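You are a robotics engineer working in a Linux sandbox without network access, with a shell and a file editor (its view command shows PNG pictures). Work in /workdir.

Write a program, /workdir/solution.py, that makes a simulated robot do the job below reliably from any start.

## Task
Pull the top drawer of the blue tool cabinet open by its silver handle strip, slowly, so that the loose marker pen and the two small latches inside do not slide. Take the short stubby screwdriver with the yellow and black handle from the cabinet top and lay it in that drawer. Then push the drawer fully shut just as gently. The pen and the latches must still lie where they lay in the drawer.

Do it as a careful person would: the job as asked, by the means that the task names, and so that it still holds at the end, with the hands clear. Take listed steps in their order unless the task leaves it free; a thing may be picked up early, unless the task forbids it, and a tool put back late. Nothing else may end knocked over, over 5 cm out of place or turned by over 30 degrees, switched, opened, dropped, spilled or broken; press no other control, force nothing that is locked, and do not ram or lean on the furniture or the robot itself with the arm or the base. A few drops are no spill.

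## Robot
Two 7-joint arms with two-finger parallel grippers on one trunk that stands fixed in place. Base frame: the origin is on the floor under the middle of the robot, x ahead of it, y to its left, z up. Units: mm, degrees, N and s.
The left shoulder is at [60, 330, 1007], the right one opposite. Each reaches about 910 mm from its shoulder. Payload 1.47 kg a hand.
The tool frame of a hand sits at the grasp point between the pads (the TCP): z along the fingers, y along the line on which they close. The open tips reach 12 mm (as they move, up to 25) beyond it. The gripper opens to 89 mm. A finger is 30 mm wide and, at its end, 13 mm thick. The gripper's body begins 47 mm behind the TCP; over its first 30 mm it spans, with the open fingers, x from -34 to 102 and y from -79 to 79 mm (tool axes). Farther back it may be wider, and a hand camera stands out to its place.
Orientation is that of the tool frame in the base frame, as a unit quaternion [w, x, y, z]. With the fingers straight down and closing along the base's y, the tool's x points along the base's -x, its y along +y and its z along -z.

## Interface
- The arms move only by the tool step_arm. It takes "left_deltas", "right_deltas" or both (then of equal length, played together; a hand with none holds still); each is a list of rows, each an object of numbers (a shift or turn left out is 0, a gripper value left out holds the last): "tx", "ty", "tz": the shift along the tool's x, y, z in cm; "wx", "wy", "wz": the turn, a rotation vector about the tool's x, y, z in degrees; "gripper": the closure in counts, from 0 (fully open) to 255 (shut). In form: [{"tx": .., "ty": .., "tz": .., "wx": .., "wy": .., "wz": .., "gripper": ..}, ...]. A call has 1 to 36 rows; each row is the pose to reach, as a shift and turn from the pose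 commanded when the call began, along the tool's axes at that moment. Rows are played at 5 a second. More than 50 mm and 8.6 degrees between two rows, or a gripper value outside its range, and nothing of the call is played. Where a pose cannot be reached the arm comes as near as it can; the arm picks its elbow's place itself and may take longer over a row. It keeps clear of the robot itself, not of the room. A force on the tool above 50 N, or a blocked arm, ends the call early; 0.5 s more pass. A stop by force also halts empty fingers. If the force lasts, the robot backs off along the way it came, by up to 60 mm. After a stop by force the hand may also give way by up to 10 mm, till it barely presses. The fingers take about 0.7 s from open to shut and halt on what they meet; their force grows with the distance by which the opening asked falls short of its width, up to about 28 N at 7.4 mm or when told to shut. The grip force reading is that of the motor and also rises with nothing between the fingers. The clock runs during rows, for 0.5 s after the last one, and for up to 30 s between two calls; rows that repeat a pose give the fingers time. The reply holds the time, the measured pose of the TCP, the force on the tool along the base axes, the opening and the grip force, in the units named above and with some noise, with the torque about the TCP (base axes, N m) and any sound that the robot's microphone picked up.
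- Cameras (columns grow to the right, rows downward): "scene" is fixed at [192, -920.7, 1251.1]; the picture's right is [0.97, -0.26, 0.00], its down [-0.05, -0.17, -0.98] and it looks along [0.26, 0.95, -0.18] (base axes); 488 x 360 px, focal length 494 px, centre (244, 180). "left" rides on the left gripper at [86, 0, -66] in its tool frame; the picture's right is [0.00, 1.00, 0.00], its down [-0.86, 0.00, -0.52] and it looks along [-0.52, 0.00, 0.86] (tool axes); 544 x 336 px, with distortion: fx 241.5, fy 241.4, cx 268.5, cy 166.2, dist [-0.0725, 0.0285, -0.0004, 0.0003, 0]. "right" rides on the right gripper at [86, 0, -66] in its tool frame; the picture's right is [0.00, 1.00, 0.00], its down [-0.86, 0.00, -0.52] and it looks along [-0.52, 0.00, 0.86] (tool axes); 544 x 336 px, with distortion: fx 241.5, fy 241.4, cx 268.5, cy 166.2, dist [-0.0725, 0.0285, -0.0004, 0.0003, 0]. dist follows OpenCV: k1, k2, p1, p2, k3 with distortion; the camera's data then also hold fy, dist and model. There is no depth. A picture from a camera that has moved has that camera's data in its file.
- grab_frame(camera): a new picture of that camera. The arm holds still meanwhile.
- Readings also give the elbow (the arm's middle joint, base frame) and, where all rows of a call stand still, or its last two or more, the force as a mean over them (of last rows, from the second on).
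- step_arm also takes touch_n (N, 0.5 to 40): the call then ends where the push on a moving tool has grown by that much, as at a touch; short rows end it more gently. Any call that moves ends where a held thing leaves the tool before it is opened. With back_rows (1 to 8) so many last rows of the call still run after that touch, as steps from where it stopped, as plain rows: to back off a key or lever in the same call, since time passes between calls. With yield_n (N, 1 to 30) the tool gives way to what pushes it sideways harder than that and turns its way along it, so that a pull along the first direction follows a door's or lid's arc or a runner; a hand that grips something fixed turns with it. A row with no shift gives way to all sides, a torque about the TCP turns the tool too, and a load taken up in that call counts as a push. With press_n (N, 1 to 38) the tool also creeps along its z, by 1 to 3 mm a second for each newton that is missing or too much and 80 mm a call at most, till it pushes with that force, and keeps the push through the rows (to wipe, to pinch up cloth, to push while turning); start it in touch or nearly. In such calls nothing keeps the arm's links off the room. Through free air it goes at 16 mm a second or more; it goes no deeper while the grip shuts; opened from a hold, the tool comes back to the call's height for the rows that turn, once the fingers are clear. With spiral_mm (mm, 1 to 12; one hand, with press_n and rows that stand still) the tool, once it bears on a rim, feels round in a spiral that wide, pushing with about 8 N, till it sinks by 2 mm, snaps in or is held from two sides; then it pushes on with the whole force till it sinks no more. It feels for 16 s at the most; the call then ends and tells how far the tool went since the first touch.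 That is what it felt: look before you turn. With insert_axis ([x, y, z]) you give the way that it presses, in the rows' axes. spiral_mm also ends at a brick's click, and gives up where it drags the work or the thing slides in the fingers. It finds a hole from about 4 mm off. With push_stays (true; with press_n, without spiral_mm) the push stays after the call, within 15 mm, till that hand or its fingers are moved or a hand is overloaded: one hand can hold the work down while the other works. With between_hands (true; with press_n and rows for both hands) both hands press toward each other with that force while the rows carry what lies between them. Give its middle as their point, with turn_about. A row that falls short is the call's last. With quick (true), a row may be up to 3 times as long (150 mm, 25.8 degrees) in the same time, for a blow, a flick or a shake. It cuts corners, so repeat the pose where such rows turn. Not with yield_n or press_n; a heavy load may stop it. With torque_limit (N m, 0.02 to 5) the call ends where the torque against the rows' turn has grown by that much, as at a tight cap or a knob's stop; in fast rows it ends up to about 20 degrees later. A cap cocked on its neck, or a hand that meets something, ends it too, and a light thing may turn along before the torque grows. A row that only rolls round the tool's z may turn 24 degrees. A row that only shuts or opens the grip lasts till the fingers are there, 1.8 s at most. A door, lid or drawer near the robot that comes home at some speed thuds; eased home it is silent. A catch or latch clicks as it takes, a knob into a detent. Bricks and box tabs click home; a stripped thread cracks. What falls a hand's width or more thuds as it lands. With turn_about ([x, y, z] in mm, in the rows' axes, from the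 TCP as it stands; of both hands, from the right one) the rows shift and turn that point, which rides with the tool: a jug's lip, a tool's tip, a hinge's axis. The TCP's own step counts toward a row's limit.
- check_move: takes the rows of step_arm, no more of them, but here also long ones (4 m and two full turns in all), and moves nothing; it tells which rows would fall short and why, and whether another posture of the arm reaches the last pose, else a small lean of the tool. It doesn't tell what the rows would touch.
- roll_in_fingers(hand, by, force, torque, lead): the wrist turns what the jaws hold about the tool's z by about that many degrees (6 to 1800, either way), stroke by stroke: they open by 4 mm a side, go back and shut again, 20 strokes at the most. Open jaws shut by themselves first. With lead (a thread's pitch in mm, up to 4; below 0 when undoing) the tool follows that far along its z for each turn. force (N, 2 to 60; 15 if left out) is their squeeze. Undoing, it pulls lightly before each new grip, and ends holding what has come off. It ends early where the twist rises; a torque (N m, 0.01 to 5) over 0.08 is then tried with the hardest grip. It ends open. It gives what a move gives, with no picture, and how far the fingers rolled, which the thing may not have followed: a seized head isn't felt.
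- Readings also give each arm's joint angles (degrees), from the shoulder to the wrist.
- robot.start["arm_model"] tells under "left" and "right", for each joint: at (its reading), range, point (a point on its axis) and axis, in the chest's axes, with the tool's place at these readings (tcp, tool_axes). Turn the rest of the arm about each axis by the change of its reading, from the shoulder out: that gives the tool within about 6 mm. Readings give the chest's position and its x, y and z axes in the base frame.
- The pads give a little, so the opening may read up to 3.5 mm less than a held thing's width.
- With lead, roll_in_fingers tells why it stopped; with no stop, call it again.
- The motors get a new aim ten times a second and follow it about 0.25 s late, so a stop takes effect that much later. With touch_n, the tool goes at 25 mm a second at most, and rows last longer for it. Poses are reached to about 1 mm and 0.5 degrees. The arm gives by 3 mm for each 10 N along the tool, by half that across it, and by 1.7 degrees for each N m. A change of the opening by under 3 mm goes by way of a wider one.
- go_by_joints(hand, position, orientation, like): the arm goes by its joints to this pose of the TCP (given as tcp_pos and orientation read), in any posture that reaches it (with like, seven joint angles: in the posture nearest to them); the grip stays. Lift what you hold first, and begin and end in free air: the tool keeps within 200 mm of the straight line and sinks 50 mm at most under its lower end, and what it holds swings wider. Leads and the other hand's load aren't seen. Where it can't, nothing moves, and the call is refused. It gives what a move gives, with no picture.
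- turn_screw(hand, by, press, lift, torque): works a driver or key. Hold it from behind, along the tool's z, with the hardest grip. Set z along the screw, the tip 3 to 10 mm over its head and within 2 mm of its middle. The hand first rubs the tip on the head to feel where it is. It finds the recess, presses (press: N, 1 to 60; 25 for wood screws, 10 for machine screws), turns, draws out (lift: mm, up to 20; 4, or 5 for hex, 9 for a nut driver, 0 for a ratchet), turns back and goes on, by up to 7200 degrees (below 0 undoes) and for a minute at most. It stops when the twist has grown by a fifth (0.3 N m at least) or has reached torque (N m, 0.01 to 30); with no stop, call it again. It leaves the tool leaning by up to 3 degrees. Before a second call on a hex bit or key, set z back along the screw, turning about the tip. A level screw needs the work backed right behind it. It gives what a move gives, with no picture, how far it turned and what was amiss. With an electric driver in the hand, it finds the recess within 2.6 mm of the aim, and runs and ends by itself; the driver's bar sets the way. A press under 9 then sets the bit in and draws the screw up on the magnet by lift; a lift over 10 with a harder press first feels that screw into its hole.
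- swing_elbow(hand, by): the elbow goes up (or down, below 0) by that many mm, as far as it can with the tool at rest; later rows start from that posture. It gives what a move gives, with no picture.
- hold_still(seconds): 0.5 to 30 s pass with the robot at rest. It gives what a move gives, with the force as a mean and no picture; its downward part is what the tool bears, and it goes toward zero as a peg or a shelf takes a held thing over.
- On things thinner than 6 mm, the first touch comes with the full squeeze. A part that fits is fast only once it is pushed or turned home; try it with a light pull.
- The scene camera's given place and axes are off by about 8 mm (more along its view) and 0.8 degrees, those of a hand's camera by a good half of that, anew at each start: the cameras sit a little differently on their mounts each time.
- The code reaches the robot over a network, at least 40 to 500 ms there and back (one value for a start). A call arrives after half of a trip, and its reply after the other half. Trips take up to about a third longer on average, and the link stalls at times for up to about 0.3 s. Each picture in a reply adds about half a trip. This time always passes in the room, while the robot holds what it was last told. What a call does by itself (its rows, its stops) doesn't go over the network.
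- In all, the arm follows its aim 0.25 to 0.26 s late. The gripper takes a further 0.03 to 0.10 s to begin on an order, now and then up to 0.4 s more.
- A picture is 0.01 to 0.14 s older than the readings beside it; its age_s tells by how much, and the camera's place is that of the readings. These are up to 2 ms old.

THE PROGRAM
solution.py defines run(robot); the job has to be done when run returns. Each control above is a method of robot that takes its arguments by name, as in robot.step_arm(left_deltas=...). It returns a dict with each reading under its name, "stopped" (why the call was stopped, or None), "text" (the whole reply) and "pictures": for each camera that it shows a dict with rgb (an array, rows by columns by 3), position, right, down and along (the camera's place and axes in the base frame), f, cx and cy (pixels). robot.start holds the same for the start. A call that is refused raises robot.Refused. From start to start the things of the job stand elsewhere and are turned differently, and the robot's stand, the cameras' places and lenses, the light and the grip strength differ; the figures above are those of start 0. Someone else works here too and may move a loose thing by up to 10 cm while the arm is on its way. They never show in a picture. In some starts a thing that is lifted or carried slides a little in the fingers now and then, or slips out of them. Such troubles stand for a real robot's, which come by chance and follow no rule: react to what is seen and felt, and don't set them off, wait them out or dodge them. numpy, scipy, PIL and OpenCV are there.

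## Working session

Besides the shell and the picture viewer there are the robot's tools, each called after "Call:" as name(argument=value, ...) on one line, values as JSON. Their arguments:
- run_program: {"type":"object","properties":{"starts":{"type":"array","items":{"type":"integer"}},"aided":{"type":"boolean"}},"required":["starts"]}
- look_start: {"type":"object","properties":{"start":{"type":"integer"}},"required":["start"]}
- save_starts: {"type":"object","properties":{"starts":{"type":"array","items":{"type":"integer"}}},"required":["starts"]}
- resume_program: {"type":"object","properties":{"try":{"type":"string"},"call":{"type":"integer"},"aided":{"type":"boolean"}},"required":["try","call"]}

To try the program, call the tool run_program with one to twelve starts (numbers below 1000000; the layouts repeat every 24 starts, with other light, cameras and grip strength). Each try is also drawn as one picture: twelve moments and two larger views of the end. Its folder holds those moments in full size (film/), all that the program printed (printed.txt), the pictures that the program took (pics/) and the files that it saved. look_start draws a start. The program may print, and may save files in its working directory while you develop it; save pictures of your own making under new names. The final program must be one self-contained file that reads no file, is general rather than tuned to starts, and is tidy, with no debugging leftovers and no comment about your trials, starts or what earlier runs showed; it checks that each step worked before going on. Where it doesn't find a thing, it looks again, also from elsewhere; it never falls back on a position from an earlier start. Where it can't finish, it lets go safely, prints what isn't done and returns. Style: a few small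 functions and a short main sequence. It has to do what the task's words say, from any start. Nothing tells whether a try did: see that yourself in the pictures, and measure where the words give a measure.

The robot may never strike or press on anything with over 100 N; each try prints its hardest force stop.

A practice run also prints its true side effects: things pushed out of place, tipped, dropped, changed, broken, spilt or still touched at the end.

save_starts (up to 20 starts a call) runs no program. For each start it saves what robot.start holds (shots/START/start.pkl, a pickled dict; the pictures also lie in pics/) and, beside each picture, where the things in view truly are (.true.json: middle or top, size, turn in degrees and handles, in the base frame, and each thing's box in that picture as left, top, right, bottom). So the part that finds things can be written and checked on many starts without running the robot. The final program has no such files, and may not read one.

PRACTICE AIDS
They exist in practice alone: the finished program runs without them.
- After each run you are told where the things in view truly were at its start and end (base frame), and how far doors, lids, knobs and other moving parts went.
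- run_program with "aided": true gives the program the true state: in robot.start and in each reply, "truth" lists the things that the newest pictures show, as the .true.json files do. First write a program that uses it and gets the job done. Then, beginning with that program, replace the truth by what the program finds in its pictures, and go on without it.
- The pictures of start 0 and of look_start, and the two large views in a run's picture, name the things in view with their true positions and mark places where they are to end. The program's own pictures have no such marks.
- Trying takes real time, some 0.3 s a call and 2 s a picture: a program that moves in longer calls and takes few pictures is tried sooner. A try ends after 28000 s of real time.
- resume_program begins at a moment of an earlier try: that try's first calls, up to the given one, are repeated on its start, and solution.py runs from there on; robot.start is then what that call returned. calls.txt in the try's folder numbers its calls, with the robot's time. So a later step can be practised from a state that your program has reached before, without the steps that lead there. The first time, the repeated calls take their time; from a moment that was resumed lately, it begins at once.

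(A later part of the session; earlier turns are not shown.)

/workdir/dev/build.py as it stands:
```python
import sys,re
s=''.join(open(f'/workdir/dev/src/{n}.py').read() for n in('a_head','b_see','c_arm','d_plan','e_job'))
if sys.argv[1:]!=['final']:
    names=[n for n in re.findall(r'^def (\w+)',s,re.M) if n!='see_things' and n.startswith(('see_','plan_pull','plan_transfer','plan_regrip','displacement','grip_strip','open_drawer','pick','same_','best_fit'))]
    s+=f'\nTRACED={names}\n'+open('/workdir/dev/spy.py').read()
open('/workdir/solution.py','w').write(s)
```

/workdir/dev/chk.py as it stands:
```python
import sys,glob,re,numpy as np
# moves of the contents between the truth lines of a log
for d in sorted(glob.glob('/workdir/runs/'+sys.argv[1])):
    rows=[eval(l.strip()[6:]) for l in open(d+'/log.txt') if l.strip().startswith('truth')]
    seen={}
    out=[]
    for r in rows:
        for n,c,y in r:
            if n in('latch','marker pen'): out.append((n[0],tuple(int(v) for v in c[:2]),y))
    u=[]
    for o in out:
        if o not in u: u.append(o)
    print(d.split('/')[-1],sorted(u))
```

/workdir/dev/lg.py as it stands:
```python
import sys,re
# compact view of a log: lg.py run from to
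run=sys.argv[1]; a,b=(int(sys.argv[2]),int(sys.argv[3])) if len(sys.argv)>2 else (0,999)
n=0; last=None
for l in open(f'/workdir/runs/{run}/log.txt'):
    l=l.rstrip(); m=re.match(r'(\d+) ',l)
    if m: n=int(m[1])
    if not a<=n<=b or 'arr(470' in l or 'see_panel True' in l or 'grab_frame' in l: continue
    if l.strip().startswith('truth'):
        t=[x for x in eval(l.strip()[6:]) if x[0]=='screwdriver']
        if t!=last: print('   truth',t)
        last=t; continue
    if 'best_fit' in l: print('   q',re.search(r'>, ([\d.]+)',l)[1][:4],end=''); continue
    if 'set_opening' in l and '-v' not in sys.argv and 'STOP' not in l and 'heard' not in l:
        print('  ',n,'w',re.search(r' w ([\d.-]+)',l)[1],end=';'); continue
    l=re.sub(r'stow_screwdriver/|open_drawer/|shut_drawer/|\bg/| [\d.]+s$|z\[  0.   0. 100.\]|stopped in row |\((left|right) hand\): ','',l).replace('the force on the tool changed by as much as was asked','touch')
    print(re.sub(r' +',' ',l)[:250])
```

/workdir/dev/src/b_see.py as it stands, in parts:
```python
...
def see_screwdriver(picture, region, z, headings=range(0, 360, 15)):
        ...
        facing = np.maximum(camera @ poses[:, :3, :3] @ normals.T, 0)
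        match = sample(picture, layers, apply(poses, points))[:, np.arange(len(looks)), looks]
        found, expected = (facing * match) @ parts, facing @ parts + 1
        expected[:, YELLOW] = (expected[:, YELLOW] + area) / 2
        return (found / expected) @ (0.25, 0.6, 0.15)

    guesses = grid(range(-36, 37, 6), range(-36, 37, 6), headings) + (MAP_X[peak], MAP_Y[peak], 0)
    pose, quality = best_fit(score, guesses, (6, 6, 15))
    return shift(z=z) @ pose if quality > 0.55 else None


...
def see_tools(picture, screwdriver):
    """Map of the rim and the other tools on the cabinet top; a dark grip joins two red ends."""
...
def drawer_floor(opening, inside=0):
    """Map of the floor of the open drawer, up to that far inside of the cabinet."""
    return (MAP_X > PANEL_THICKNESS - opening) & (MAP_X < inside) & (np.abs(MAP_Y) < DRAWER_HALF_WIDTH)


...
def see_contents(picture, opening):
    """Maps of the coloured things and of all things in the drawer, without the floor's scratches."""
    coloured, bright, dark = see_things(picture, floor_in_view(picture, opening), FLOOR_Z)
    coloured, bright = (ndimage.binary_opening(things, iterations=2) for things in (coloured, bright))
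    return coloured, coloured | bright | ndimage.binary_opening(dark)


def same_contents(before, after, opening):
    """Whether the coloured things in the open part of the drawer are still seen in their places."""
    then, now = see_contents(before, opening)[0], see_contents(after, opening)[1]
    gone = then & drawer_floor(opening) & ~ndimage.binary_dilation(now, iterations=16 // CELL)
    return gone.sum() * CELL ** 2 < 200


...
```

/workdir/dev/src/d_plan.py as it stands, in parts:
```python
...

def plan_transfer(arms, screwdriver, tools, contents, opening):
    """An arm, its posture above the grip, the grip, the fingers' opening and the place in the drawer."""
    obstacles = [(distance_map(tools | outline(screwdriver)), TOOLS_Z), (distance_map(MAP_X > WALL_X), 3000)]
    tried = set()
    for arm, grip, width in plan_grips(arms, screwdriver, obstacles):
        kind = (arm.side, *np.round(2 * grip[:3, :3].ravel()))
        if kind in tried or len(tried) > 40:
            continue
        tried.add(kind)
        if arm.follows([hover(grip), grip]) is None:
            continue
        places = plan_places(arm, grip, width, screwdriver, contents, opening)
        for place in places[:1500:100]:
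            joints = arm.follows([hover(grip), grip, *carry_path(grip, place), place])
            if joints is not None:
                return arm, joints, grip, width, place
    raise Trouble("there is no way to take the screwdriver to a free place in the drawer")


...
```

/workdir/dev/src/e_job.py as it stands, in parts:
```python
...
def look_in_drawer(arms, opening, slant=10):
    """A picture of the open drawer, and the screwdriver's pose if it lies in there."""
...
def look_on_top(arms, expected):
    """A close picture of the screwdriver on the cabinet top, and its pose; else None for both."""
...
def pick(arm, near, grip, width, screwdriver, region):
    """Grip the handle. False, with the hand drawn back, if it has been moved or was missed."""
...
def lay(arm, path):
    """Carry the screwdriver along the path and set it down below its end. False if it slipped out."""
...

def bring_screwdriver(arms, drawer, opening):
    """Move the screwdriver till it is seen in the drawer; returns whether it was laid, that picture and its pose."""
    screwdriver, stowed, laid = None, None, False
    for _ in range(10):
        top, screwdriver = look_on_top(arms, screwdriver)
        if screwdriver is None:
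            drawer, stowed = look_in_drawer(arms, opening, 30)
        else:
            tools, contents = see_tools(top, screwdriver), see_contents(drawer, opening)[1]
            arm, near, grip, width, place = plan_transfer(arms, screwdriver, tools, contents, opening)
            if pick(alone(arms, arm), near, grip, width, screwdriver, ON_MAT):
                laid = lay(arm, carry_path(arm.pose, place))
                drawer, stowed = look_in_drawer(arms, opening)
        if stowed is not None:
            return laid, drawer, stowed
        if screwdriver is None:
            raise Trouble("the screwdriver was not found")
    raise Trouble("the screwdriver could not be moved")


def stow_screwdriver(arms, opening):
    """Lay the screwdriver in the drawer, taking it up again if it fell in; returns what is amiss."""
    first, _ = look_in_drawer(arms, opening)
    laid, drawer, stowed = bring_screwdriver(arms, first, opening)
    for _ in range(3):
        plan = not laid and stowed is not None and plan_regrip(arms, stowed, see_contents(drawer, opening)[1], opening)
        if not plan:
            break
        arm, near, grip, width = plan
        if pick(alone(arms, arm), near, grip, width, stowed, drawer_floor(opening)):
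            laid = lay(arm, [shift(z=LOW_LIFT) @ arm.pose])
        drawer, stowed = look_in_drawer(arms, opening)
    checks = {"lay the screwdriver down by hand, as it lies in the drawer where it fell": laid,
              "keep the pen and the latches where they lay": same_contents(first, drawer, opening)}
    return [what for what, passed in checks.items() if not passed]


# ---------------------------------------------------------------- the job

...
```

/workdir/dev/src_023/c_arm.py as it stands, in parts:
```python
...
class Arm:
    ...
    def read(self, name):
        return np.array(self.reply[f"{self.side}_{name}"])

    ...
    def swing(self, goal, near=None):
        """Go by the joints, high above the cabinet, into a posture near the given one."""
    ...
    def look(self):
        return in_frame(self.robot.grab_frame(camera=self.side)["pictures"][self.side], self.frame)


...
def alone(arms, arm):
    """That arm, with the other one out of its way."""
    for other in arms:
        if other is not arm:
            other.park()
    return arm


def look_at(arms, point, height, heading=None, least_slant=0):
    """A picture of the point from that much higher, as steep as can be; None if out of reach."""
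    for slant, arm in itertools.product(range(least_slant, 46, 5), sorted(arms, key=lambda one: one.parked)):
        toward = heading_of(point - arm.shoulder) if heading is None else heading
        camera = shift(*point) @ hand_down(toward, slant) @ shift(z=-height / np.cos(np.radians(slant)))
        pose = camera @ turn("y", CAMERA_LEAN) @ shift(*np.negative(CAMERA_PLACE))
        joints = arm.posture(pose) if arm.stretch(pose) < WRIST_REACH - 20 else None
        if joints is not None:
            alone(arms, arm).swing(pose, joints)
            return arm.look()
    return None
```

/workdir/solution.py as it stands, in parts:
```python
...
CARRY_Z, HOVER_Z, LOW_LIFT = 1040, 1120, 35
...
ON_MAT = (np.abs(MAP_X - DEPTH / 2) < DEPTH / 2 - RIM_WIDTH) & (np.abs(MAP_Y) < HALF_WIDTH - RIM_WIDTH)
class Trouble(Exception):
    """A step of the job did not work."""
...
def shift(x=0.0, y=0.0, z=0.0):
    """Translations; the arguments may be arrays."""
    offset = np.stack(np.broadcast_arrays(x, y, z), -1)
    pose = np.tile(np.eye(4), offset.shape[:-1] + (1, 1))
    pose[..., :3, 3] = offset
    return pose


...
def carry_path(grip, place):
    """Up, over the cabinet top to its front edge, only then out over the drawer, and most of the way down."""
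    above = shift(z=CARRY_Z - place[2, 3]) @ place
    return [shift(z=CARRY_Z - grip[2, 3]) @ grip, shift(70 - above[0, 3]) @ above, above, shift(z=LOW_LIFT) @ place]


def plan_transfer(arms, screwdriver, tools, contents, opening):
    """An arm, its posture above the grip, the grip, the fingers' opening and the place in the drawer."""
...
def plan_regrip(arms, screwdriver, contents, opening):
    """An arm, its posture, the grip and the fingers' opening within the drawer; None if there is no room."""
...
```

```bash
cd /workdir; python3 - <<'E'
p='/workdir/dev/src/c_arm.py'
s=open(p).read()
s=s.replace('''            alone(arms, arm).swing(pose, joints)
            return arm.look()
''','''            with contextlib.suppress(arm.robot.Refused):
                alone(arms, arm).swing(pose, joints)
                return arm.look()
''')
open(p,'w').write(s)
p='/workdir/dev/src/e_job.py'
s=open(p).read()
a=s.index('def bring_screwdriver'); b=s.index('# ---------------------------------------------------------------- the job')
s=s[:a]+'''def bring_screwdriver(arms, drawer, opening):
    """Clear the screwdriver off the top; returns whether it was laid, a picture of the drawer and its pose there."""
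    screwdriver, laid = None, False
    for _ in range(10):
        top, screwdriver = look_on_top(arms, screwdriver)
        if screwdriver is None:
            return laid, *look_in_drawer(arms, opening, 20)
        tools, contents = see_tools(top, screwdriver), see_contents(drawer, opening)[1]
        arm, near, grip, width, place = plan_transfer(arms, screwdriver, tools, contents, opening)
        if pick(alone(arms, arm), near, grip, width, screwdriver, ON_MAT):
            laid = lay(arm, carry_path(arm.pose, place))
            drawer, stowed = look_in_drawer(arms, opening)
            if stowed is not None:
                return laid, drawer, stowed
    raise Trouble("the screwdriver could not be moved")


def stow_screwdriver(arms, opening):
    """Lay the screwdriver in the drawer, taking it up again if it fell in; returns what is amiss."""
    first, _ = look_in_drawer(arms, opening)
    laid, drawer, stowed = bring_screwdriver(arms, first, opening)
    for _ in range(3):
        plan = not laid and stowed is not None and plan_regrip(arms, stowed, see_contents(drawer, opening)[1], opening)
        if not plan:
            break
        arm, near, grip, width = plan
        if pick(alone(arms, arm), near, grip, width, stowed, drawer_floor(opening)):
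            laid = lay(arm, [shift(z=LOW_LIFT) @ arm.pose])
        drawer, stowed = look_in_drawer(arms, opening)
    checks = {"find the screwdriver, which is seen neither on the top nor in the drawer": stowed is not None,
              "lay the screwdriver down by hand, as it lies in the drawer where it fell": laid or stowed is None,
              "keep the pen and the latches where they lay": same_contents(first, drawer, opening)}
    return [what for what, passed in checks.items() if not passed]


'''+s[b:]
open(p,'w').write(s)
E
sed -i 's/if quality > 0.55 else None/if quality > 0.56 else None/' dev/src/b_see.py; cd dev; python3 build.py; cat inject2.py >> ../solution.py; python3 --version; python3 -c "import ast;ast.parse(open('/workdir/solution.py').read())"
```

```text
Python 3.13.15
```

Call:
run_program(starts=[64,70,61], aided=true)

```text
start 64: the program ran to its end; ended at 244 s after 88 calls; force stops 0; side effects: stubby screwdriver was dropped, not set down; picture: runs/025_start64/film.png
truly, at the start (base frame, mm): top tool cabinet drawer middle [646.0, -50.0, 872.0], slid to 0.0 (shut 0.0, open 375.0); stubby screwdriver middle [597.0, -93.0, 976.0], turned 27.0 degrees; hex key middle [685.0, -110.0, 962.0], turned -84.0 degrees
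truly, at the end (base frame, mm): top tool cabinet drawer middle [646.0, -50.0, 872.0], slid to 0.0 (shut 0.0, open 375.0); stubby screwdriver middle [699.0, 37.0, 869.0], turned 51.0 degrees; latch middle [680.0, -155.0, 859.0], turned 140.0 degrees; latch middle [635.0, -309.0, 859.0], turned -57.0 degrees
truly, parts that move: top tool cabinet drawer slides from 0 (shut) to 375 (open) mm: 0 at the start, 0 to 238.5 on the way, 0 at the end; second tool cabinet drawer slides from 0 (shut) to 375 (open) mm: 0 at the start, 0 to 0 on the way, 0 at the end; third tool cabinet drawer slides from 0 (shut) to 375 (open) mm: 0 at the start, 0 to 0 on the way, 0 at the end; fourth tool cabinet drawer slides from 0 (shut) to 375 (open) mm: 0 at the start, 0 to 0 on the way, 0 at the end
The screwdriver slipped out of the fingers.
Done.

start 70: the program ran to its end; ended at 262 s after 90 calls; force stops 0; side effects: none; picture: runs/025_start70/film.png
truly, at the start (base frame, mm): top tool cabinet drawer middle [646.0, 0.0, 872.0], slid to 0.0 (shut 0.0, open 375.0); stubby screwdriver middle [651.0, -19.0, 976.0], turned -91.0 degrees; hex key middle [706.0, -60.0, 962.0], turned -84.0 degrees
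truly, at the end (base frame, mm): top tool cabinet drawer middle [646.0, 0.0, 872.0], slid to 0.0 (shut 0.0, open 375.0); stubby screwdriver middle [701.0, -61.0, 869.0], turned -55.0 degrees; latch middle [608.0, -165.0, 859.0], turned -105.0 degrees; latch middle [618.0, -271.0, 859.0], turned 89.0 degrees; marker pen middle [585.0, 214.0, 861.0], turned -76.0 degrees
truly, parts that move: top tool cabinet drawer slides from 0 (shut) to 375 (open) mm: 0 at the start, 0 to 238.8 on the way, 0 at the end; second tool cabinet drawer slides from 0 (shut) to 375 (open) mm: 0 at the start, 0 to 0 on the way, 0 at the end; third tool cabinet drawer slides from 0 (shut) to 375 (open) mm: 0 at the start, 0 to 0 on the way, 0 at the end; fourth tool cabinet drawer slides from 0 (shut) to 375 (open) mm: 0 at the start, 0 to 0 on the way, 0 at the end
The screwdriver slipped out of the fingers.
Done.

start 61: the program ran to its end; ended at 214 s after 71 calls; force stops 0; side effects: none; picture: runs/025_start61/film.png
truly, at the start (base frame, mm): top tool cabinet drawer middle [696.0, 0.0, 872.0], slid to 0.0 (shut 0.0, open 375.0); stubby screwdriver middle [643.0, 86.0, 976.0], turned -168.0 degrees; hex key middle [667.0, -28.0, 962.0], turned -84.0 degrees
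truly, at the end (base frame, mm): top tool cabinet drawer middle [696.0, 0.0, 872.0], slid to 0.0 (shut 0.0, open 375.0); stubby screwdriver middle [784.0, -231.0, 865.0], turned 172.0 degrees; latch middle [676.0, -107.0, 859.0], turned -85.0 degrees; latch middle [764.0, -260.0, 859.0], turned -151.0 degrees
truly, parts that move: top tool cabinet drawer slides from 0 (shut) to 375 (open) mm: 0 at the start, 0 to 239.3 on the way, 0 at the end; second tool cabinet drawer slides from 0 (shut) to 375 (open) mm: 0 at the start, 0 to 0 on the way, 0 at the end; third tool cabinet drawer slides from 0 (shut) to 375 (open) mm: 0 at the start, 0 to 0 on the way, 0 at the end; fourth tool cabinet drawer slides from 0 (shut) to 375 (open) mm: 0 at the start, 0 to 0 on the way, 0 at the end
The screwdriver slipped out of the fingers.
Not done: lay the screwdriver down by hand, as it lies in the drawer where it fell.
```

```bash
cd /workdir; python3 dev/lg.py 025_start64 27 66; python3 dev/lg.py 025_start70 36 66
```

```text
   truth [('screwdriver', [597.0, -93.0, 976.0], 27.0)]
   q 0.80 > see_screwdriver <[ 61.6 -54.5 960. ] x[89. 46. 0.] >
 > plan_transfer (right, [24. 21.2 0. 64.1 -0. 94.7 -3. ], <[ 61.6 -54.5 987.1] x[89. 46. 0.] z[ 0. -0. -100.]>, 68, <[-130.2 64. 879.1] x[74. 67. 0.] z[ 0. -0. -100.]>)
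28 t95.3 bring_screwdriver/pick/swing r [577.1, -100.2, 1119.4] F [-0.7, -0.1, -0.5] w 89.0 G 0.1 q [24, 21, -1, 64, 0, 95, -3]
29 t96.9 pick/travel/line r [576.0, -100.1, 1047.7] F [0.7, 0.2, 0.3] w 89.0 G 0.2 q [24, 18, 0, 81, 0, 81, -3]
   q 0.64 > see_screwdriver <[ 61.5 -55.4 960. ] x[88. 48. 0.] >
 > displacement <[-0.1 -0.9 0. ] x[100. 0. 0.] >
   31 w 68.0;32 t100.4 pick/travel/line r [577.1, -101.1, 1031.8] F [0.2, -0.3, 0.4] w 68.0 G 0.2 q [24, 17, 0, 84, 0, 78, -3]
33 t104.4 pick/line r [577.1, -99.9, 987.0] F [0.2, 0.4, -0.2] w 68.0 G 0.1 q [24, 18, 0, 90, 0, 72, -3]
   q 0.66 > see_screwdriver <[ 60.5 -56.7 960. ] x[89. 46. 0.] >
 > displacement <[-1. -1.3 0. ] x[100. 0. 0.] >
   35 w 36.5; > pick True
36 t110.4 bring_screwdriver/lay/line r [576.5, -100.4, 1040.5] F [-0.1, 1.1, -0.8] w 36.5 G 25.9 q [24, 18, 0, 82, 0, 80, -3]
37 t113.2 bring_screwdriver/lay/line r [585.9, 19.1, 1039.5] F [-0.4, 0.9, -1.6] w 36.5 G 25.8 q [31, 35, 5, 56, -3, 88, -7]
38 t116.2 bring_screwdriver/lay/line r [457.0, 18.7, 1040.6] F [0.3, -0.5, -1.3] w 36.1 G 25.6 q [34, 10, 8, 93, -1, 77, 0]
 INJECT at [ -58.7 63.8 1040.6]
   39 w 46.1;   40 w 0.0;41 t120.7 lay/lay/line r [457.1, 18.7, 1040.6] F [-0.3, -0.6, -0.7] w 0.0 G 22.7 q [34, 10, 8, 93, -1, 77, 1]
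42 t122.3 rise/travel/line r [458.4, 19.4, 1120.7] F [-1.1, 0.0, -0.2] w 0.0 G 22.9 q [34, 12, 8, 77, -2, 91, 1]
   43 w 88.7;44 t126.4 bring_screwdriver/look_in_drawer/look_at/swing r [282.7, -44.5, 1125.3] F [-0.1, -0.2, -0.3] w 88.7 G 0.0 q [61, -38, 10, 135, -35, 70, 78]
   truth [('screwdriver', [463.0, 36.0, 869.0], 56.0)]
   q 0.77 > see_screwdriver <[-68.5 63.5 852. ] x[55. 84. 0.] >
 > plan_regrip (right, [ 33.7 -39.6 -2.6 136.7 12.9 56.1 -29.9], <[-72.1 58.1 883.4] x[48. 72. 50.] z[ 27. 42. -87.]>, 82)
46 t135.3 pick/swing r [368.5, -101.3, 1119.9] F [0.0, 0.4, -0.3] w 88.7 G 0.1 q [34, -40, -3, 136, 13, 56, -30]
47 t137.9 pick/travel/line r [427.9, -10.9, 935.0] F [-0.1, -0.4, -0.1] w 88.7 G 0.0 q [42, -9, -1, 143, 26, 18, -38]
   q 0.73 > see_screwdriver <[-69.3 66.2 852. ] x[60. 80. 0.] >
 > displacement <[-0.8 2.8 0. ] x[100. 0. 0.] >
   49 w 82.0;50 t141.4 pick/travel/line r [429.6, -3.9, 922.1] F [0.4, -0.5, -0.4] w 82.0 G 0.0 q [43, -6, -1, 143, 28, 16, -40]
51 t145.6 pick/line r [443.1, 16.4, 883.8] F [0.8, -0.7, 0.9] w 82.0 G 0.1 q [44, 4, 0, 139, 38, 10, -48]
   q 0.66 > see_screwdriver <[-65.2 64.5 852. ] x[51. 86. 0.] >
 > displacement <[ 4.1 -1.8 0. ] x[100. 0. 0.] >
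   53 w 36.4; > pick True
54 t151.5 lay/lay/line r [443.6, 15.3, 918.5] F [-0.6, -0.6, -1.2] w 36.4 G 27.0 q [43, -1, -1, 139, 28, 15, -39]
55 t155.6 lay/set_down/line r [442.8, 15.2, 884.3] F [0.1, 0.2, 0.4] w 36.4 G 27.0 q [44, 3, 1, 139, 38, 10, -48] STOP 18 touch; the
   56 w 42.8;   57 w 54.8;58 t161.3 set_down/travel/line r [443.5, 15.9, 925.2] F [0.9, -0.8, 0.2] w 54.8 G 0.1 q [43, -2, -1, 138, 26, 16, -38]
59 t163.7 rise/travel/line r [443.9, 17.4, 1119.4] F [-0.2, 0.2, 0.7] w 54.8 G 0.0 q [38, -14, 1, 118, 12, 48, -23]
   60 w 89.0;61 t168.3 look_in_drawer/look_at/swing r [283.2, -44.7, 1125.6] F [0.4, -0.5, -0.1] w 89.0 G 0.1 q [61, -38, 10, 135, -34, 70, 78]
   truth [('screwdriver', [461.0, 37.0, 869.0], 51.0)]
   q 0.75 > see_screwdriver <[-71.9 65.8 852. ] x[63. 78. 0.] >
 > same_contents True
63 t171.9 run/alone/park/swing r [279.6, -420.8, 1267.6] F [-0.2, -0.2, 0.9] w 89.0 G 0.1 q [-22, -31, 0, 93, 0, 118, -2]
64 t174.7 grip_strip/swing l [201.4, -84.5, 1120.2] F [-0.7, -0.2, 1.1] w 88.7 G 0.0 q [76, -33, 17, 153, -103, 56, 39]
65 t177.9 grip_strip/travel/line l [203.4, -84.5, 915.4] F [-0.1, -0.3, -0.1] w 88.7 G 0.0 q [75, 7, 25, 157, -115, 85, 73]
   66 w 0.0;   36 w 35.7; > pick True
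37 t118.0 bring_screwdriver/lay/line l [651.0, 2.4, 1039.3] F [-0.2, 0.8, -1.3] w 35.7 G 25.6 q [22, 37, 1, 58, 18, 78, -70]
38 t120.4 bring_screwdriver/lay/line l [586.2, 10.7, 1040.8] F [0.9, -0.4, -0.1] w 35.7 G 26.2 q [30, 14, -3, 93, 14, 57, -40]
39 t124.0 bring_screwdriver/lay/line l [418.3, 9.9, 1038.8] F [1.0, -0.2, -1.4] w 35.7 G 25.8 q [35, -14, 3, 126, 11, 50, -28]
40 t126.0 bring_screwdriver/lay/line l [419.3, 11.3, 991.8] F [-0.2, 0.5, -0.4] w 35.7 G 26.0 q [36, -11, 4, 131, 12, 42, -30]
 INJECT at [-96.6 20.4 991.8]
41 t127.7 bring_screwdriver/lay/set_opening l [419.3, 11.3, 991.9] F [-0.4, -0.9, 0.3] w 45.6 G 0.2 q [36, -11, 4, 131, 12, 42, -30] heard: thud
   42 w 0.0;43 t131.3 lay/lay/line l [419.3, 11.3, 991.9] F [-0.3, -0.6, -0.3] w 0.0 G 20.8 q [36, -11, 4, 131, 12, 42, -30]
44 t133.5 rise/travel/line l [418.3, 11.9, 1118.4] F [-0.9, 0.7, -0.4] w 0.0 G 20.6 q [38, -15, 0, 114, 8, 62, -25]
   45 w 88.9;46 t138.6 bring_screwdriver/look_in_drawer/look_at/swing l [283.6, -8.3, 1125.5] F [0.7, 0.0, 0.4] w 88.9 G 0.0 q [64, -27, 10, 127, -37, 70, 83]
   truth [('screwdriver', [463.0, -58.0, 869.0], -63.0)]
   q 0.79 > see_screwdriver <[-62.5 -29.5 852. ] x[ 44. -90. 0.] >
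 > plan_regrip (left, [ 37.9 -37.7 -1.7 136. 9.6 53.3 -21.5], <[-69.9 -26. 883.4] x[ 51. -70. 50.] z[ 30. -40. -87.]>, 82)
48 t147.5 pick/swing l [365.7, 75.4, 1119.7] F [0.9, -0.2, -0.5] w 88.9 G 0.1 q [38, -37, -2, 136, 10, 54, -22]
49 t150.3 pick/travel/line l [429.3, -11.3, 937.9] F [0.4, -1.0, 0.0] w 88.9 G 0.1 q [44, -6, -1, 141, 20, 16, -29]
   q 0.76 > see_screwdriver <[-62.6 -33.4 852. ] x[ 43. -90. 0.] >
 > displacement <[-0.1 -3.9 0. ] x[100. 0. 0.] >
   51 w 82.1;52 t154.6 pick/travel/line l [431.0, -21.1, 920.9] F [0.1, 0.1, 0.0] w 82.1 G 0.0 q [44, -3, 0, 140, 21, 14, -29]
53 t158.7 pick/line l [446.9, -39.0, 883.4] F [0.2, -0.3, -0.4] w 82.1 G 0.1 q [44, 6, 2, 137, 30, 8, -37]
   q 0.69 > see_screwdriver <[-63.4 -34.9 852. ] x[ 49. -87. 0.] >
 > displacement <[-0.8 -1.5 0. ] x[100. 0. 0.] >
   55 w 35.3; > pick True
56 t165.1 lay/lay/line l [446.8, -40.1, 919.2] F [0.2, 0.3, -0.5] w 35.3 G 27.3 q [45, 2, 0, 136, 21, 14, -29]
57 t169.4 lay/set_down/line l [447.2, -39.3, 883.5] F [-0.1, 0.0, -0.1] w 35.3 G 27.5 q [43, 6, 2, 136, 30, 8, -36] STOP 18 touch; the
   58 w 41.6;   59 w 53.9;60 t175.2 set_down/travel/line l [445.8, -39.3, 923.3] F [-0.1, 0.6, -0.1] w 53.9 G 0.0 q [44, 1, 0, 136, 20, 14, -28]
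61 t177.8 rise/travel/line l [445.9, -40.3, 1119.4] F [-0.2, 0.0, -0.3] w 53.9 G 0.1 q [41, -11, 1, 115, 9, 47, -16]
   62 w 89.0;63 t182.5 look_in_drawer/look_at/swing l [284.0, -8.7, 1125.6] F [0.4, -0.1, 0.5] w 89.0 G 0.1 q [63, -27, 11, 127, -37, 70, 83]
   truth [('screwdriver', [463.0, -61.0, 869.0], -55.0)]
   q 0.77 > see_screwdriver <[-64.8 -33.9 852. ] x[ 55. -84. 0.] >
 > same_contents True
65 t185.9 grip_strip/swing l [201.8, -88.8, 1120.0] F [0.2, -0.2, 0.2] w 89.0 G 0.0 q [77, -31, 16, 152, -103, 58, 38]
66 t189.3 grip_strip/travel/line l [201.3, -89.4, 916.8] F [0.4, 0.3, -0.2] w 89.0 G 0.0 q [75, 7, 25, 156, -115, 86, 73]
```

```bash
cd /workdir; python3 - <<'E'
p='/workdir/dev/src/d_plan.py'
s=open(p).read()
s=s.replace('''def plan_transfer(arms, screwdriver, tools, contents, opening):
    """An arm, its posture above the grip, the grip, the fingers' opening and the place in the drawer."""
''','''def alike(grip, other):
    return np.abs(grip - other)[:3, :3].max() < 0.3 and np.linalg.norm((grip - other)[:3, 3]) < 20


def plan_transfer(arms, screwdriver, tools, contents, opening, missed):
    """An arm, its posture, a grip unlike the missed ones, the fingers' opening and the place in the drawer."""
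''')
s=s.replace("if kind in tried or len(tried) > 40:","if kind in tried or len(tried) > 40 or any(alike(grip, other) for other in missed):")
open(p,'w').write(s)
p='/workdir/dev/src/e_job.py'
s=open(p).read()
old=s[s.index('    screwdriver, laid = None, False'):s.index('    raise Trouble("the screwdriver could not be moved")')]
new='''    screwdriver, laid, missed = None, False, []
    for _ in range(10):
        top, screwdriver = look_on_top(arms, screwdriver)
        if screwdriver is None:
            return laid, *look_in_drawer(arms, opening, 20)
        tools, contents = see_tools(top, screwdriver), see_contents(drawer, opening)[1]
        arm, near, grip, width, place = plan_transfer(arms, screwdriver, tools, contents, opening, missed)
        if not pick(alone(arms, arm), near, grip, width, screwdriver, ON_MAT):
            missed.append(grip)
            continue
        laid = lay(arm, carry_path(arm.pose, place))
        drawer, stowed = look_in_drawer(arms, opening)
        if stowed is not None:
            return laid, drawer, stowed
'''
s=s.replace(old,new)
open(p,'w').write(s)
E
cat > dev/inject3.py <<'E'

# the first close look fails; the look in the drawer after the carry sees nothing
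_disp, _n = displacement, []
def displacement(arm, screwdriver, region):
    _n.append(1)
    return None if len(_n) == 1 else _disp(arm, screwdriver, region)
_look = look_in_drawer
def look_in_drawer(arms, opening, slant=10):
    picture, stowed = _look(arms, opening, slant)
    return picture, (stowed if slant > 10 else None)
E
cd dev; python3 build.py; cat inject3.py >> ../solution.py; python3 -c "import ast;ast.parse(open('/workdir/solution.py').read())"
```

```text
(no output)
```

Call:
run_program(starts=[72,75,81,88], aided=true)

```text
start 72: the program ran to its end; ended at 250 s after 90 calls; force stops 0; side effects: none; picture: runs/026_start72/film.png
truly, at the start (base frame, mm): top tool cabinet drawer middle [704.0, 210.0, 872.0], slid to 0.0 (shut 0.0, open 375.0); stubby screwdriver middle [681.0, 159.0, 976.0], turned -58.0 degrees
truly, at the end (base frame, mm): top tool cabinet drawer middle [704.0, 210.0, 872.0], slid to 0.0 (shut 0.0, open 375.0); stubby screwdriver middle [635.0, 237.0, 869.0], turned -87.0 degrees; latch middle [860.0, 18.0, 859.0], turned -177.0 degrees; marker pen middle [636.0, 446.0, 861.0], turned -126.0 degrees
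truly, parts that move: top tool cabinet drawer slides from 0 (shut) to 375 (open) mm: 0 at the start, 0 to 238.6 on the way, 0 at the end; second tool cabinet drawer slides from 0 (shut) to 375 (open) mm: 0 at the start, 0 to 0 on the way, 0 at the end; third tool cabinet drawer slides from 0 (shut) to 375 (open) mm: 0 at the start, 0 to 0 on the way, 0 at the end; fourth tool cabinet drawer slides from 0 (shut) to 375 (open) mm: 0 at the start, 0 to 0 on the way, 0 at the end
Done.

start 75: the program ran to its end; ended at 261 s after 95 calls; force stops 0; side effects: none; picture: runs/026_start75/film.png
truly, at the start (base frame, mm): top tool cabinet drawer middle [696.0, -50.0, 872.0], slid to 0.0 (shut 0.0, open 375.0); stubby screwdriver middle [688.0, -37.0, 976.0], turned 142.0 degrees; hex key middle [667.0, -265.0, 962.0], turned -84.0 degrees
truly, at the end (base frame, mm): top tool cabinet drawer middle [696.0, -50.0, 872.0], slid to -0.0 (shut 0.0, open 375.0); stubby screwdriver middle [696.0, 96.0, 869.0], turned 147.0 degrees
truly, parts that move: top tool cabinet drawer slides from 0 (shut) to 375 (open) mm: 0 at the start, 0 to 239.1 on the way, -0 at the end; second tool cabinet drawer slides from 0 (shut) to 375 (open) mm: 0 at the start, 0 to 0 on the way, 0 at the end; third tool cabinet drawer slides from 0 (shut) to 375 (open) mm: 0 at the start, 0 to 0 on the way, 0 at the end; fourth tool cabinet drawer slides from 0 (shut) to 375 (open) mm: 0 at the start, 0 to 0 on the way, 0 at the end
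Done.

start 81: the program ran to its end; ended at 328 s after 125 calls; force stops 0; side effects: none; picture: runs/026_start81/film.png
truly, at the start (base frame, mm): top tool cabinet drawer middle [646.0, 0.0, 872.0], slid to 0.0 (shut 0.0, open 375.0); stubby screwdriver middle [640.0, 73.0, 976.0], turned 11.0 degrees; hex key middle [617.0, -103.0, 962.0], turned -84.0 degrees; flat screwdriver middle [748.0, -5.0, 975.0], turned -86.0 degrees
truly, at the end (base frame, mm): top tool cabinet drawer middle [646.0, 0.0, 872.0], slid to 0.0 (shut 0.0, open 375.0); stubby screwdriver middle [674.0, 28.0, 868.0], turned 57.0 degrees
truly, parts that move: top tool cabinet drawer slides from 0 (shut) to 375 (open) mm: 0 at the start, 0 to 237.4 on the way, 0 at the end; second tool cabinet drawer slides from 0 (shut) to 375 (open) mm: 0 at the start, 0 to 0 on the way, 0 at the end; third tool cabinet drawer slides from 0 (shut) to 375 (open) mm: 0 at the start, 0 to 0 on the way, 0 at the end; fourth tool cabinet drawer slides from 0 (shut) to 375 (open) mm: 0 at the start, 0 to 0 on the way, 0 at the end
The screwdriver slipped out of the fingers.
The screwdriver slipped out of the fingers.
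Done.

start 88: the program ran to its end; ended at 300 s after 104 calls; force stops 0; side effects: none; picture: runs/026_start88/film.png
truly, at the start (base frame, mm): top tool cabinet drawer middle [646.0, -50.0, 872.0], slid to 0.0 (shut 0.0, open 375.0); stubby screwdriver middle [597.0, -93.0, 976.0], turned 27.0 degrees; hex key middle [685.0, -110.0, 962.0], turned -84.0 degrees
truly, at the end (base frame, mm): top tool cabinet drawer middle [646.0, -50.0, 872.0], slid to -0.0 (shut 0.0, open 375.0); stubby screwdriver middle [648.0, -112.0, 862.0], turned -105.0 degrees; latch middle [635.0, -309.0, 859.0], turned -57.0 degrees
truly, parts that move: top tool cabinet drawer slides from 0 (shut) to 375 (open) mm: 0 at the start, 0 to 237.9 on the way, -0 at the end; second tool cabinet drawer slides from 0 (shut) to 375 (open) mm: 0 at the start, 0 to 0 on the way, 0 at the end; third tool cabinet drawer slides from 0 (shut) to 375 (open) mm: 0 at the start, 0 to 0 on the way, 0 at the end; fourth tool cabinet drawer slides from 0 (shut) to 375 (open) mm: 0 at the start, 0 to 0 on the way, 0 at the end
The screwdriver slipped out of the fingers.
Not done: find the screwdriver, which is seen neither on the top nor in the drawer.
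```

```bash
cd /workdir; python3 dev/lg.py 026_start88 26 76; python3 dev/chk.py '026*'; grep -h "plan_transfer\|> pick" runs/026_start{72,75,81}/log.txt | cut -c1-250
```

```text
26 t93.8 bring_screwdriver/look_on_top/look_at/swing r [537.0, -114.4, 1129.3] F [0.4, 0.1, -0.3] w 88.9 G 0.0 q [23, -14, 1, 117, 0, 46, 0]
   truth [('screwdriver', [597.0, -93.0, 976.0], 27.0)]
   q 0.92 > see_screwdriver <[ 60.8 -41.1 960. ] x[89. 45. 0.] >
 > plan_transfer (right, [24.3 21.4 0. 63.8 -0. 94.8 -2.3], <[ 60.8 -41.1 987.1] x[89. 45. 0.] z[ 0. -0. -100.]>, 68, <[-129.3 80. 879.1] x[75. 67. 0.] z[ 0. -0. -100.]>)
28 t101.9 bring_screwdriver/pick/swing r [575.9, -97.5, 1119.8] F [0.3, -0.3, 0.3] w 88.9 G 0.0 q [23, 21, 2, 64, -1, 94, -2]
29 t103.7 pick/travel/line r [578.8, -96.0, 1046.2] F [-1.1, 0.8, 0.1] w 88.9 G 0.1 q [23, 19, 2, 80, 0, 82, -2]
   30 w 88.9; > pick False
31 t107.1 rise/travel/line r [575.4, -95.1, 1120.5] F [-0.6, -0.9, 0.4] w 88.9 G 0.1 q [23, 22, 2, 63, -1, 95, -1]
32 t109.2 bring_screwdriver/look_on_top/look_at/swing r [540.0, -114.2, 1129.1] F [0.5, -0.7, -0.2] w 88.9 G 0.0 q [22, -14, 2, 117, 1, 45, -1]
   truth [('screwdriver', [578.0, -143.0, 976.0], 21.0)]
   q 0.89 > see_screwdriver <[ 39. -90.1 960. ] x[94. 34. 0.] >
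 > plan_transfer (right, [20.4 11.6 0. 77.4 0. 91. 10.4], <[ 39. -90.1 987.1] x[98. 18. 0.] z[ 0. -0. -100.]>, 50, <[-129.3 80. 879.1] x[76. 64. 0.] z[ 0. -0. -100.]>)
34 t117.0 bring_screwdriver/pick/swing r [553.8, -146.6, 1120.1] F [-0.7, -0.5, 0.3] w 88.9 G 0.1 q [20, 11, 1, 78, 0, 91, 11]
35 t118.8 pick/travel/line r [555.4, -148.1, 1047.3] F [0.0, 0.7, 1.4] w 88.9 G 0.1 q [19, 10, 1, 92, 0, 79, 10]
   q 0.86 > see_screwdriver <[ 41.6 -88.8 960. ] x[94. 35. 0.] >
 > displacement <[2.6 1.2 0. ] x[100. 0. 0.] >
   37 w 50.1;38 t123.5 pick/travel/line r [555.7, -143.3, 1031.6] F [-0.5, -0.3, 0.8] w 50.1 G 0.0 q [20, 10, 1, 94, 0, 76, 11]
39 t127.8 pick/line r [557.5, -146.1, 987.4] F [0.3, -1.0, 0.5] w 50.1 G 0.0 q [19, 11, 1, 100, 0, 69, 11]
   truth [('screwdriver', [578.0, -143.0, 976.0], 18.0)]
   q 0.77 > see_screwdriver <[ 38.8 -86.1 960. ] x[97. 25. 0.] >
 > displacement <[-2.8 2.7 0. ] x[100. 0. 0.] >
   41 w 36.1; > pick True
42 t134.3 bring_screwdriver/lay/line r [557.4, -144.1, 1041.3] F [-1.2, -0.7, -1.1] w 36.1 G 27.0 q [19, 10, 1, 92, 0, 77, 10]
43 t138.2 bring_screwdriver/lay/line r [585.9, 23.2, 1039.1] F [1.1, -0.7, -1.4] w 36.1 G 27.2 q [29, 36, 9, 56, -5, 89, -4]
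44 t142.4 bring_screwdriver/lay/line r [387.1, 22.6, 1040.2] F [-0.7, -0.1, -1.0] w 36.1 G 27.3 q [33, 0, 14, 105, 0, 75, 7]
45 t144.9 bring_screwdriver/lay/line r [387.9, 22.5, 937.0] F [-0.6, 0.5, -1.3] w 0.0 G 22.5 q [32, 4, 15, 117, -1, 59, 8] STOP 9 the held thing left the tool; the commanded pose is now the
46 t147.6 rise/travel/line r [389.3, 22.5, 1120.8] F [-0.1, 0.0, 0.1] w 0.0 G 22.5 q [32, 2, 16, 89, -1, 89, 7]
   47 w 88.8;48 t152.2 look_in_drawer/look_in_drawer/look_at/swing r [283.3, -55.2, 1125.7] F [0.2, 0.2, -0.5] w 88.8 G 0.0 q [61, -40, 9, 136, -35, 70, 78]
   truth [('screwdriver', [406.0, -112.0, 862.0], -102.0)]
   q 0.86 > see_screwdriver <[-103.2 -28.6 852. ] x[-26. -97. 0.] >
50 t155.8 bring_screwdriver/look_on_top/look_at/swing r [517.5, -160.5, 1128.6] F [0.1, -0.3, 0.1] w 88.8 G 0.1 q [22, -21, -1, 124, -1, 46, 1]
 > see_screwdriver None
52 t158.7 bring_screwdriver/look_on_top/look_at/swing r [620.7, -56.9, 1256.2] F [-0.3, -0.7, 0.0] w 88.8 G 0.2 q [31, 11, 2, 70, -20, 69, 35]
 > see_screwdriver None
54 t161.5 look_at/alone/park/swing r [279.5, -420.0, 1267.3] F [-0.3, 0.1, 0.2] w 88.8 G 0.0 q [-21, -31, -1, 93, 0, 118, -2]
55 t164.2 bring_screwdriver/look_on_top/look_at/swing l [646.9, 124.0, 1258.8] F [0.6, -0.7, -0.5] w 89.0 G 0.0 q [21, 14, 3, 63, -14, 75, 24]
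 > see_screwdriver None
57 t167.7 look_at/alone/park/swing l [280.3, 419.5, 1267.0] F [-0.3, 0.4, 0.3] w 89.0 G 0.0 q [-23, -31, 0, 93, 0, 118, -2]
58 t169.7 bring_screwdriver/look_on_top/look_at/swing r [646.4, -236.8, 1258.4] F [0.4, 0.7, 0.0] w 88.8 G 0.1 q [11, 6, 0, 74, -6, 71, 12]
 > see_screwdriver None
60 t173.0 look_in_drawer/look_in_drawer/look_at/swing r [231.0, -55.3, 1123.6] F [0.7, 0.6, -0.2] w 88.8 G 0.0 q [70, -43, 15, 141, -42, 77, 91]
   q 0.85 > see_screwdriver <[-102.9 -28.6 852. ] x[-28. -96. 0.] >
 > plan_regrip (right, [ 34.4 -8.1 0. 100.6 0. 87.5 131. ], <[-99. -29.8 879.1] x[-11. -99. 0.] z[ -0. 0. -100.]>, 82)
62 t181.4 pick/swing r [417.0, -86.3, 1120.5] F [-0.4, -0.3, -0.1] w 88.8 G 0.1 q [36, -8, -1, 100, 0, 88, 131]
63 t184.0 pick/travel/line r [415.3, -85.6, 939.8] F [-0.1, -0.4, -0.1] w 88.8 G 0.0 q [34, -6, 0, 128, 0, 58, 131]
   q 0.87 > see_screwdriver <[-101.5 -36.4 852. ] x[-20. -98. 0.] >
 > displacement <[ 1.4 -7.8 0. ] x[100. 0. 0.] >
   65 w 82.1;66 t188.5 pick/travel/line r [418.0, -92.2, 922.9] F [0.2, 0.1, 0.2] w 82.1 G 0.1 q [34, -4, 0, 130, 0, 55, 130]
67 t192.7 pick/line r [418.5, -94.4, 878.4] F [-1.0, 0.5, -0.1] w 82.1 G 0.0 q [33, -1, 0, 134, 0, 47, 130]
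   q 0.80 > see_screwdriver <[-103.6 -33.6 852. ] x[-17. -99. 0.] >
 > displacement <[-2.1 2.8 0. ] x[100. 0. 0.] >
   69 w 37.7; > pick True
70 t199.4 lay/line r [420.4, -94.8, 913.5] F [0.6, -0.7, -1.0] w 37.7 G 27.3 q [33, -4, 0, 130, 0, 53, 130]
71 t203.8 lay/set_down/line r [418.8, -93.2, 878.4] F [-0.1, 0.3, 0.0] w 37.2 G 27.1 q [33, 0, 0, 133, 0, 48, 130] STOP 18 touch; the
   72 w 43.5;   73 w 55.7;74 t210.4 set_down/travel/line r [417.5, -93.3, 919.0] F [0.0, -0.5, -0.8] w 55.7 G 0.1 q [33, -4, 1, 130, 0, 54, 130]
75 t213.1 rise/travel/line r [416.9, -93.4, 1120.2] F [-0.6, 0.3, -0.5] w 55.7 G 0.1 q [31, -9, 2, 101, 0, 88, 130]
   76 w 88.7;026_start72 [('l', (601, -33), 49.0), ('l', (691, -151), -177.0), ('m', (467, 278), -126.0)]
026_start75 [('l', (432, -144), -120.0), ('l', (553, -230), 73.0), ('m', (587, 1), -137.0)]
026_start81 [('l', (419, -127), -110.0), ('l', (504, -190), 99.0), ('l', (505, -190), 99.0), ('m', (573, 80), 148.0)]
026_start88 [('l', (397, -309), -57.0), ('l', (442, -154), 140.0), ('m', (640, 108), 145.0)]
   > plan_transfer (left, [  9.4  23.3  -0.4  63.    7.9  87.3 -50.4], <[ 82.2  -6.1 989.4] x[-25. -95.  17.] z[ -4. -17. -98.]>, 68, <[-116.4   82.   881.4] x[-49. -86.  17.] z[ -9. -15. -98.]>) 4.6s
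   > pick False 0.0s
   > plan_transfer (left, [  9.4  23.1  -0.4  63.3   7.8  87.  130.5], <[ 82.2  -5.9 989.4] x[ 23.  96. -17.] z[ -4. -17. -98.]>, 68, <[-127.9   65.6  881.4] x[ 68.  71. -17.] z[-12. -13. -98.]>) 4.7s
   > pick True 0.9s
   > plan_transfer (left, [ 28.5  16.7  -0.2  82.1   7.2  51.9 -14.3], <[134.7  -5.3 991.4] x[ 67. -55.  50.] z[ 39. -32. -87.]>, 68, <[-87.3 148.1 883.4] x[ 67. -55.  50.] z[ 39. -32. -87.]>) 4.8s
   > pick False 0.0s
   > plan_transfer (right, [ 35.4  20.6   1.1  73.5 -26.3  69.6  60.8], <[136.3   1.1 991.4] x[ 82. -27.  50.] z[ 47. -16. -87.]>, 82, <[-100.5  130.1  883.4] x[ 82. -27.  50.] z[ 47. -16. -87.]>) 4.9s
   > pick True 1.1s
   > plan_transfer (left, [28.9 19.2  0.4 69.4 -6.4 83.7 39.1], <[ 98.2  75.  989.4] x[97. 17. 17.] z[ 17.   3. -98.]>, 68, <[-106.2   13.9  881.4] x[34. 92. 17.] z[  6.  16. -98.]>) 4.7s
   > pick False 0.0s
   > plan_transfer (left, [  28.4   18.6    0.4   70.2   -6.4   83.5 -140.8], <[ 98.3  80.7 989.4] x[-97. -18. -17.] z[ 17.   3. -98.]>, 68, <[-106.2   13.9  881.4] x[-33. -93. -17.] z[  6.  16. -98.]>) 5.4s
   > pick True 0.9s
   > plan_transfer (left, [  29.7   21.3    0.4   66.    -7.6   86.  -131.7], <[ 98.8  73.5 989.4] x[-94. -31. -17.] z[ 16.   5. -98.]>, 68, <[-106.4   14.   881.4] x[-44. -88. -17.] z[  8.  16. -98.]>) 4.5s
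   > pick True 0.9s
   > plan_transfer (right, [ 28.6  13.9  -0.7  80.5  10.4  68.2 -31.3], <[ 95.6  39.5 990.8] x[51. 79. 34.] z[ 19.  29. -94.]>, 68, <[-95.8  12.3 882.8] x[51. 79. 34.] z[ 19.  29. -94.]>) 5.6s
   > pick True 0.9s
```

```bash
cd /workdir/dev; python3 build.py final; cd ..; wc solution.py; awk 'length>120{print FILENAME": "FNR": "length}' solution.py; python3 - <<'E'
import ast,re,collections
s=open('/workdir/solution.py').read()
t=ast.parse(s)
names=collections.Counter(n.id for n in ast.walk(t) if isinstance(n,ast.Name))
attrs=collections.Counter(n.attr for n in ast.walk(t) if isinstance(n,ast.Attribute))
for n in ast.walk(t):
    if isinstance(n,ast.FunctionDef):
        if not names[n.name] and not attrs[n.name]: print('unused def',n.name)
        st={x.id for x in ast.walk(n) if isinstance(x,ast.Name) and isinstance(x.ctx,ast.Store)}|{a.arg for a in n.args.args}
        ld={x.id for x in ast.walk(n) if isinstance(x,ast.Name) and isinstance(x.ctx,ast.Load)}
        if st-ld-{'_','self'}: print(n.name,'unused',st-ld-{'_','self'})
for k,v in names.items():
    if k.isupper() and v<2: print('unused const',k)
print(re.findall(r'open\(|pickle|truth|start \d|trial',s))
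E
cp solution.py dev/solution_027.py; cp -r dev/src dev/src_027
```

```text
  864  5102 41234 solution.py
unused def run
unused def __init__
[]
```

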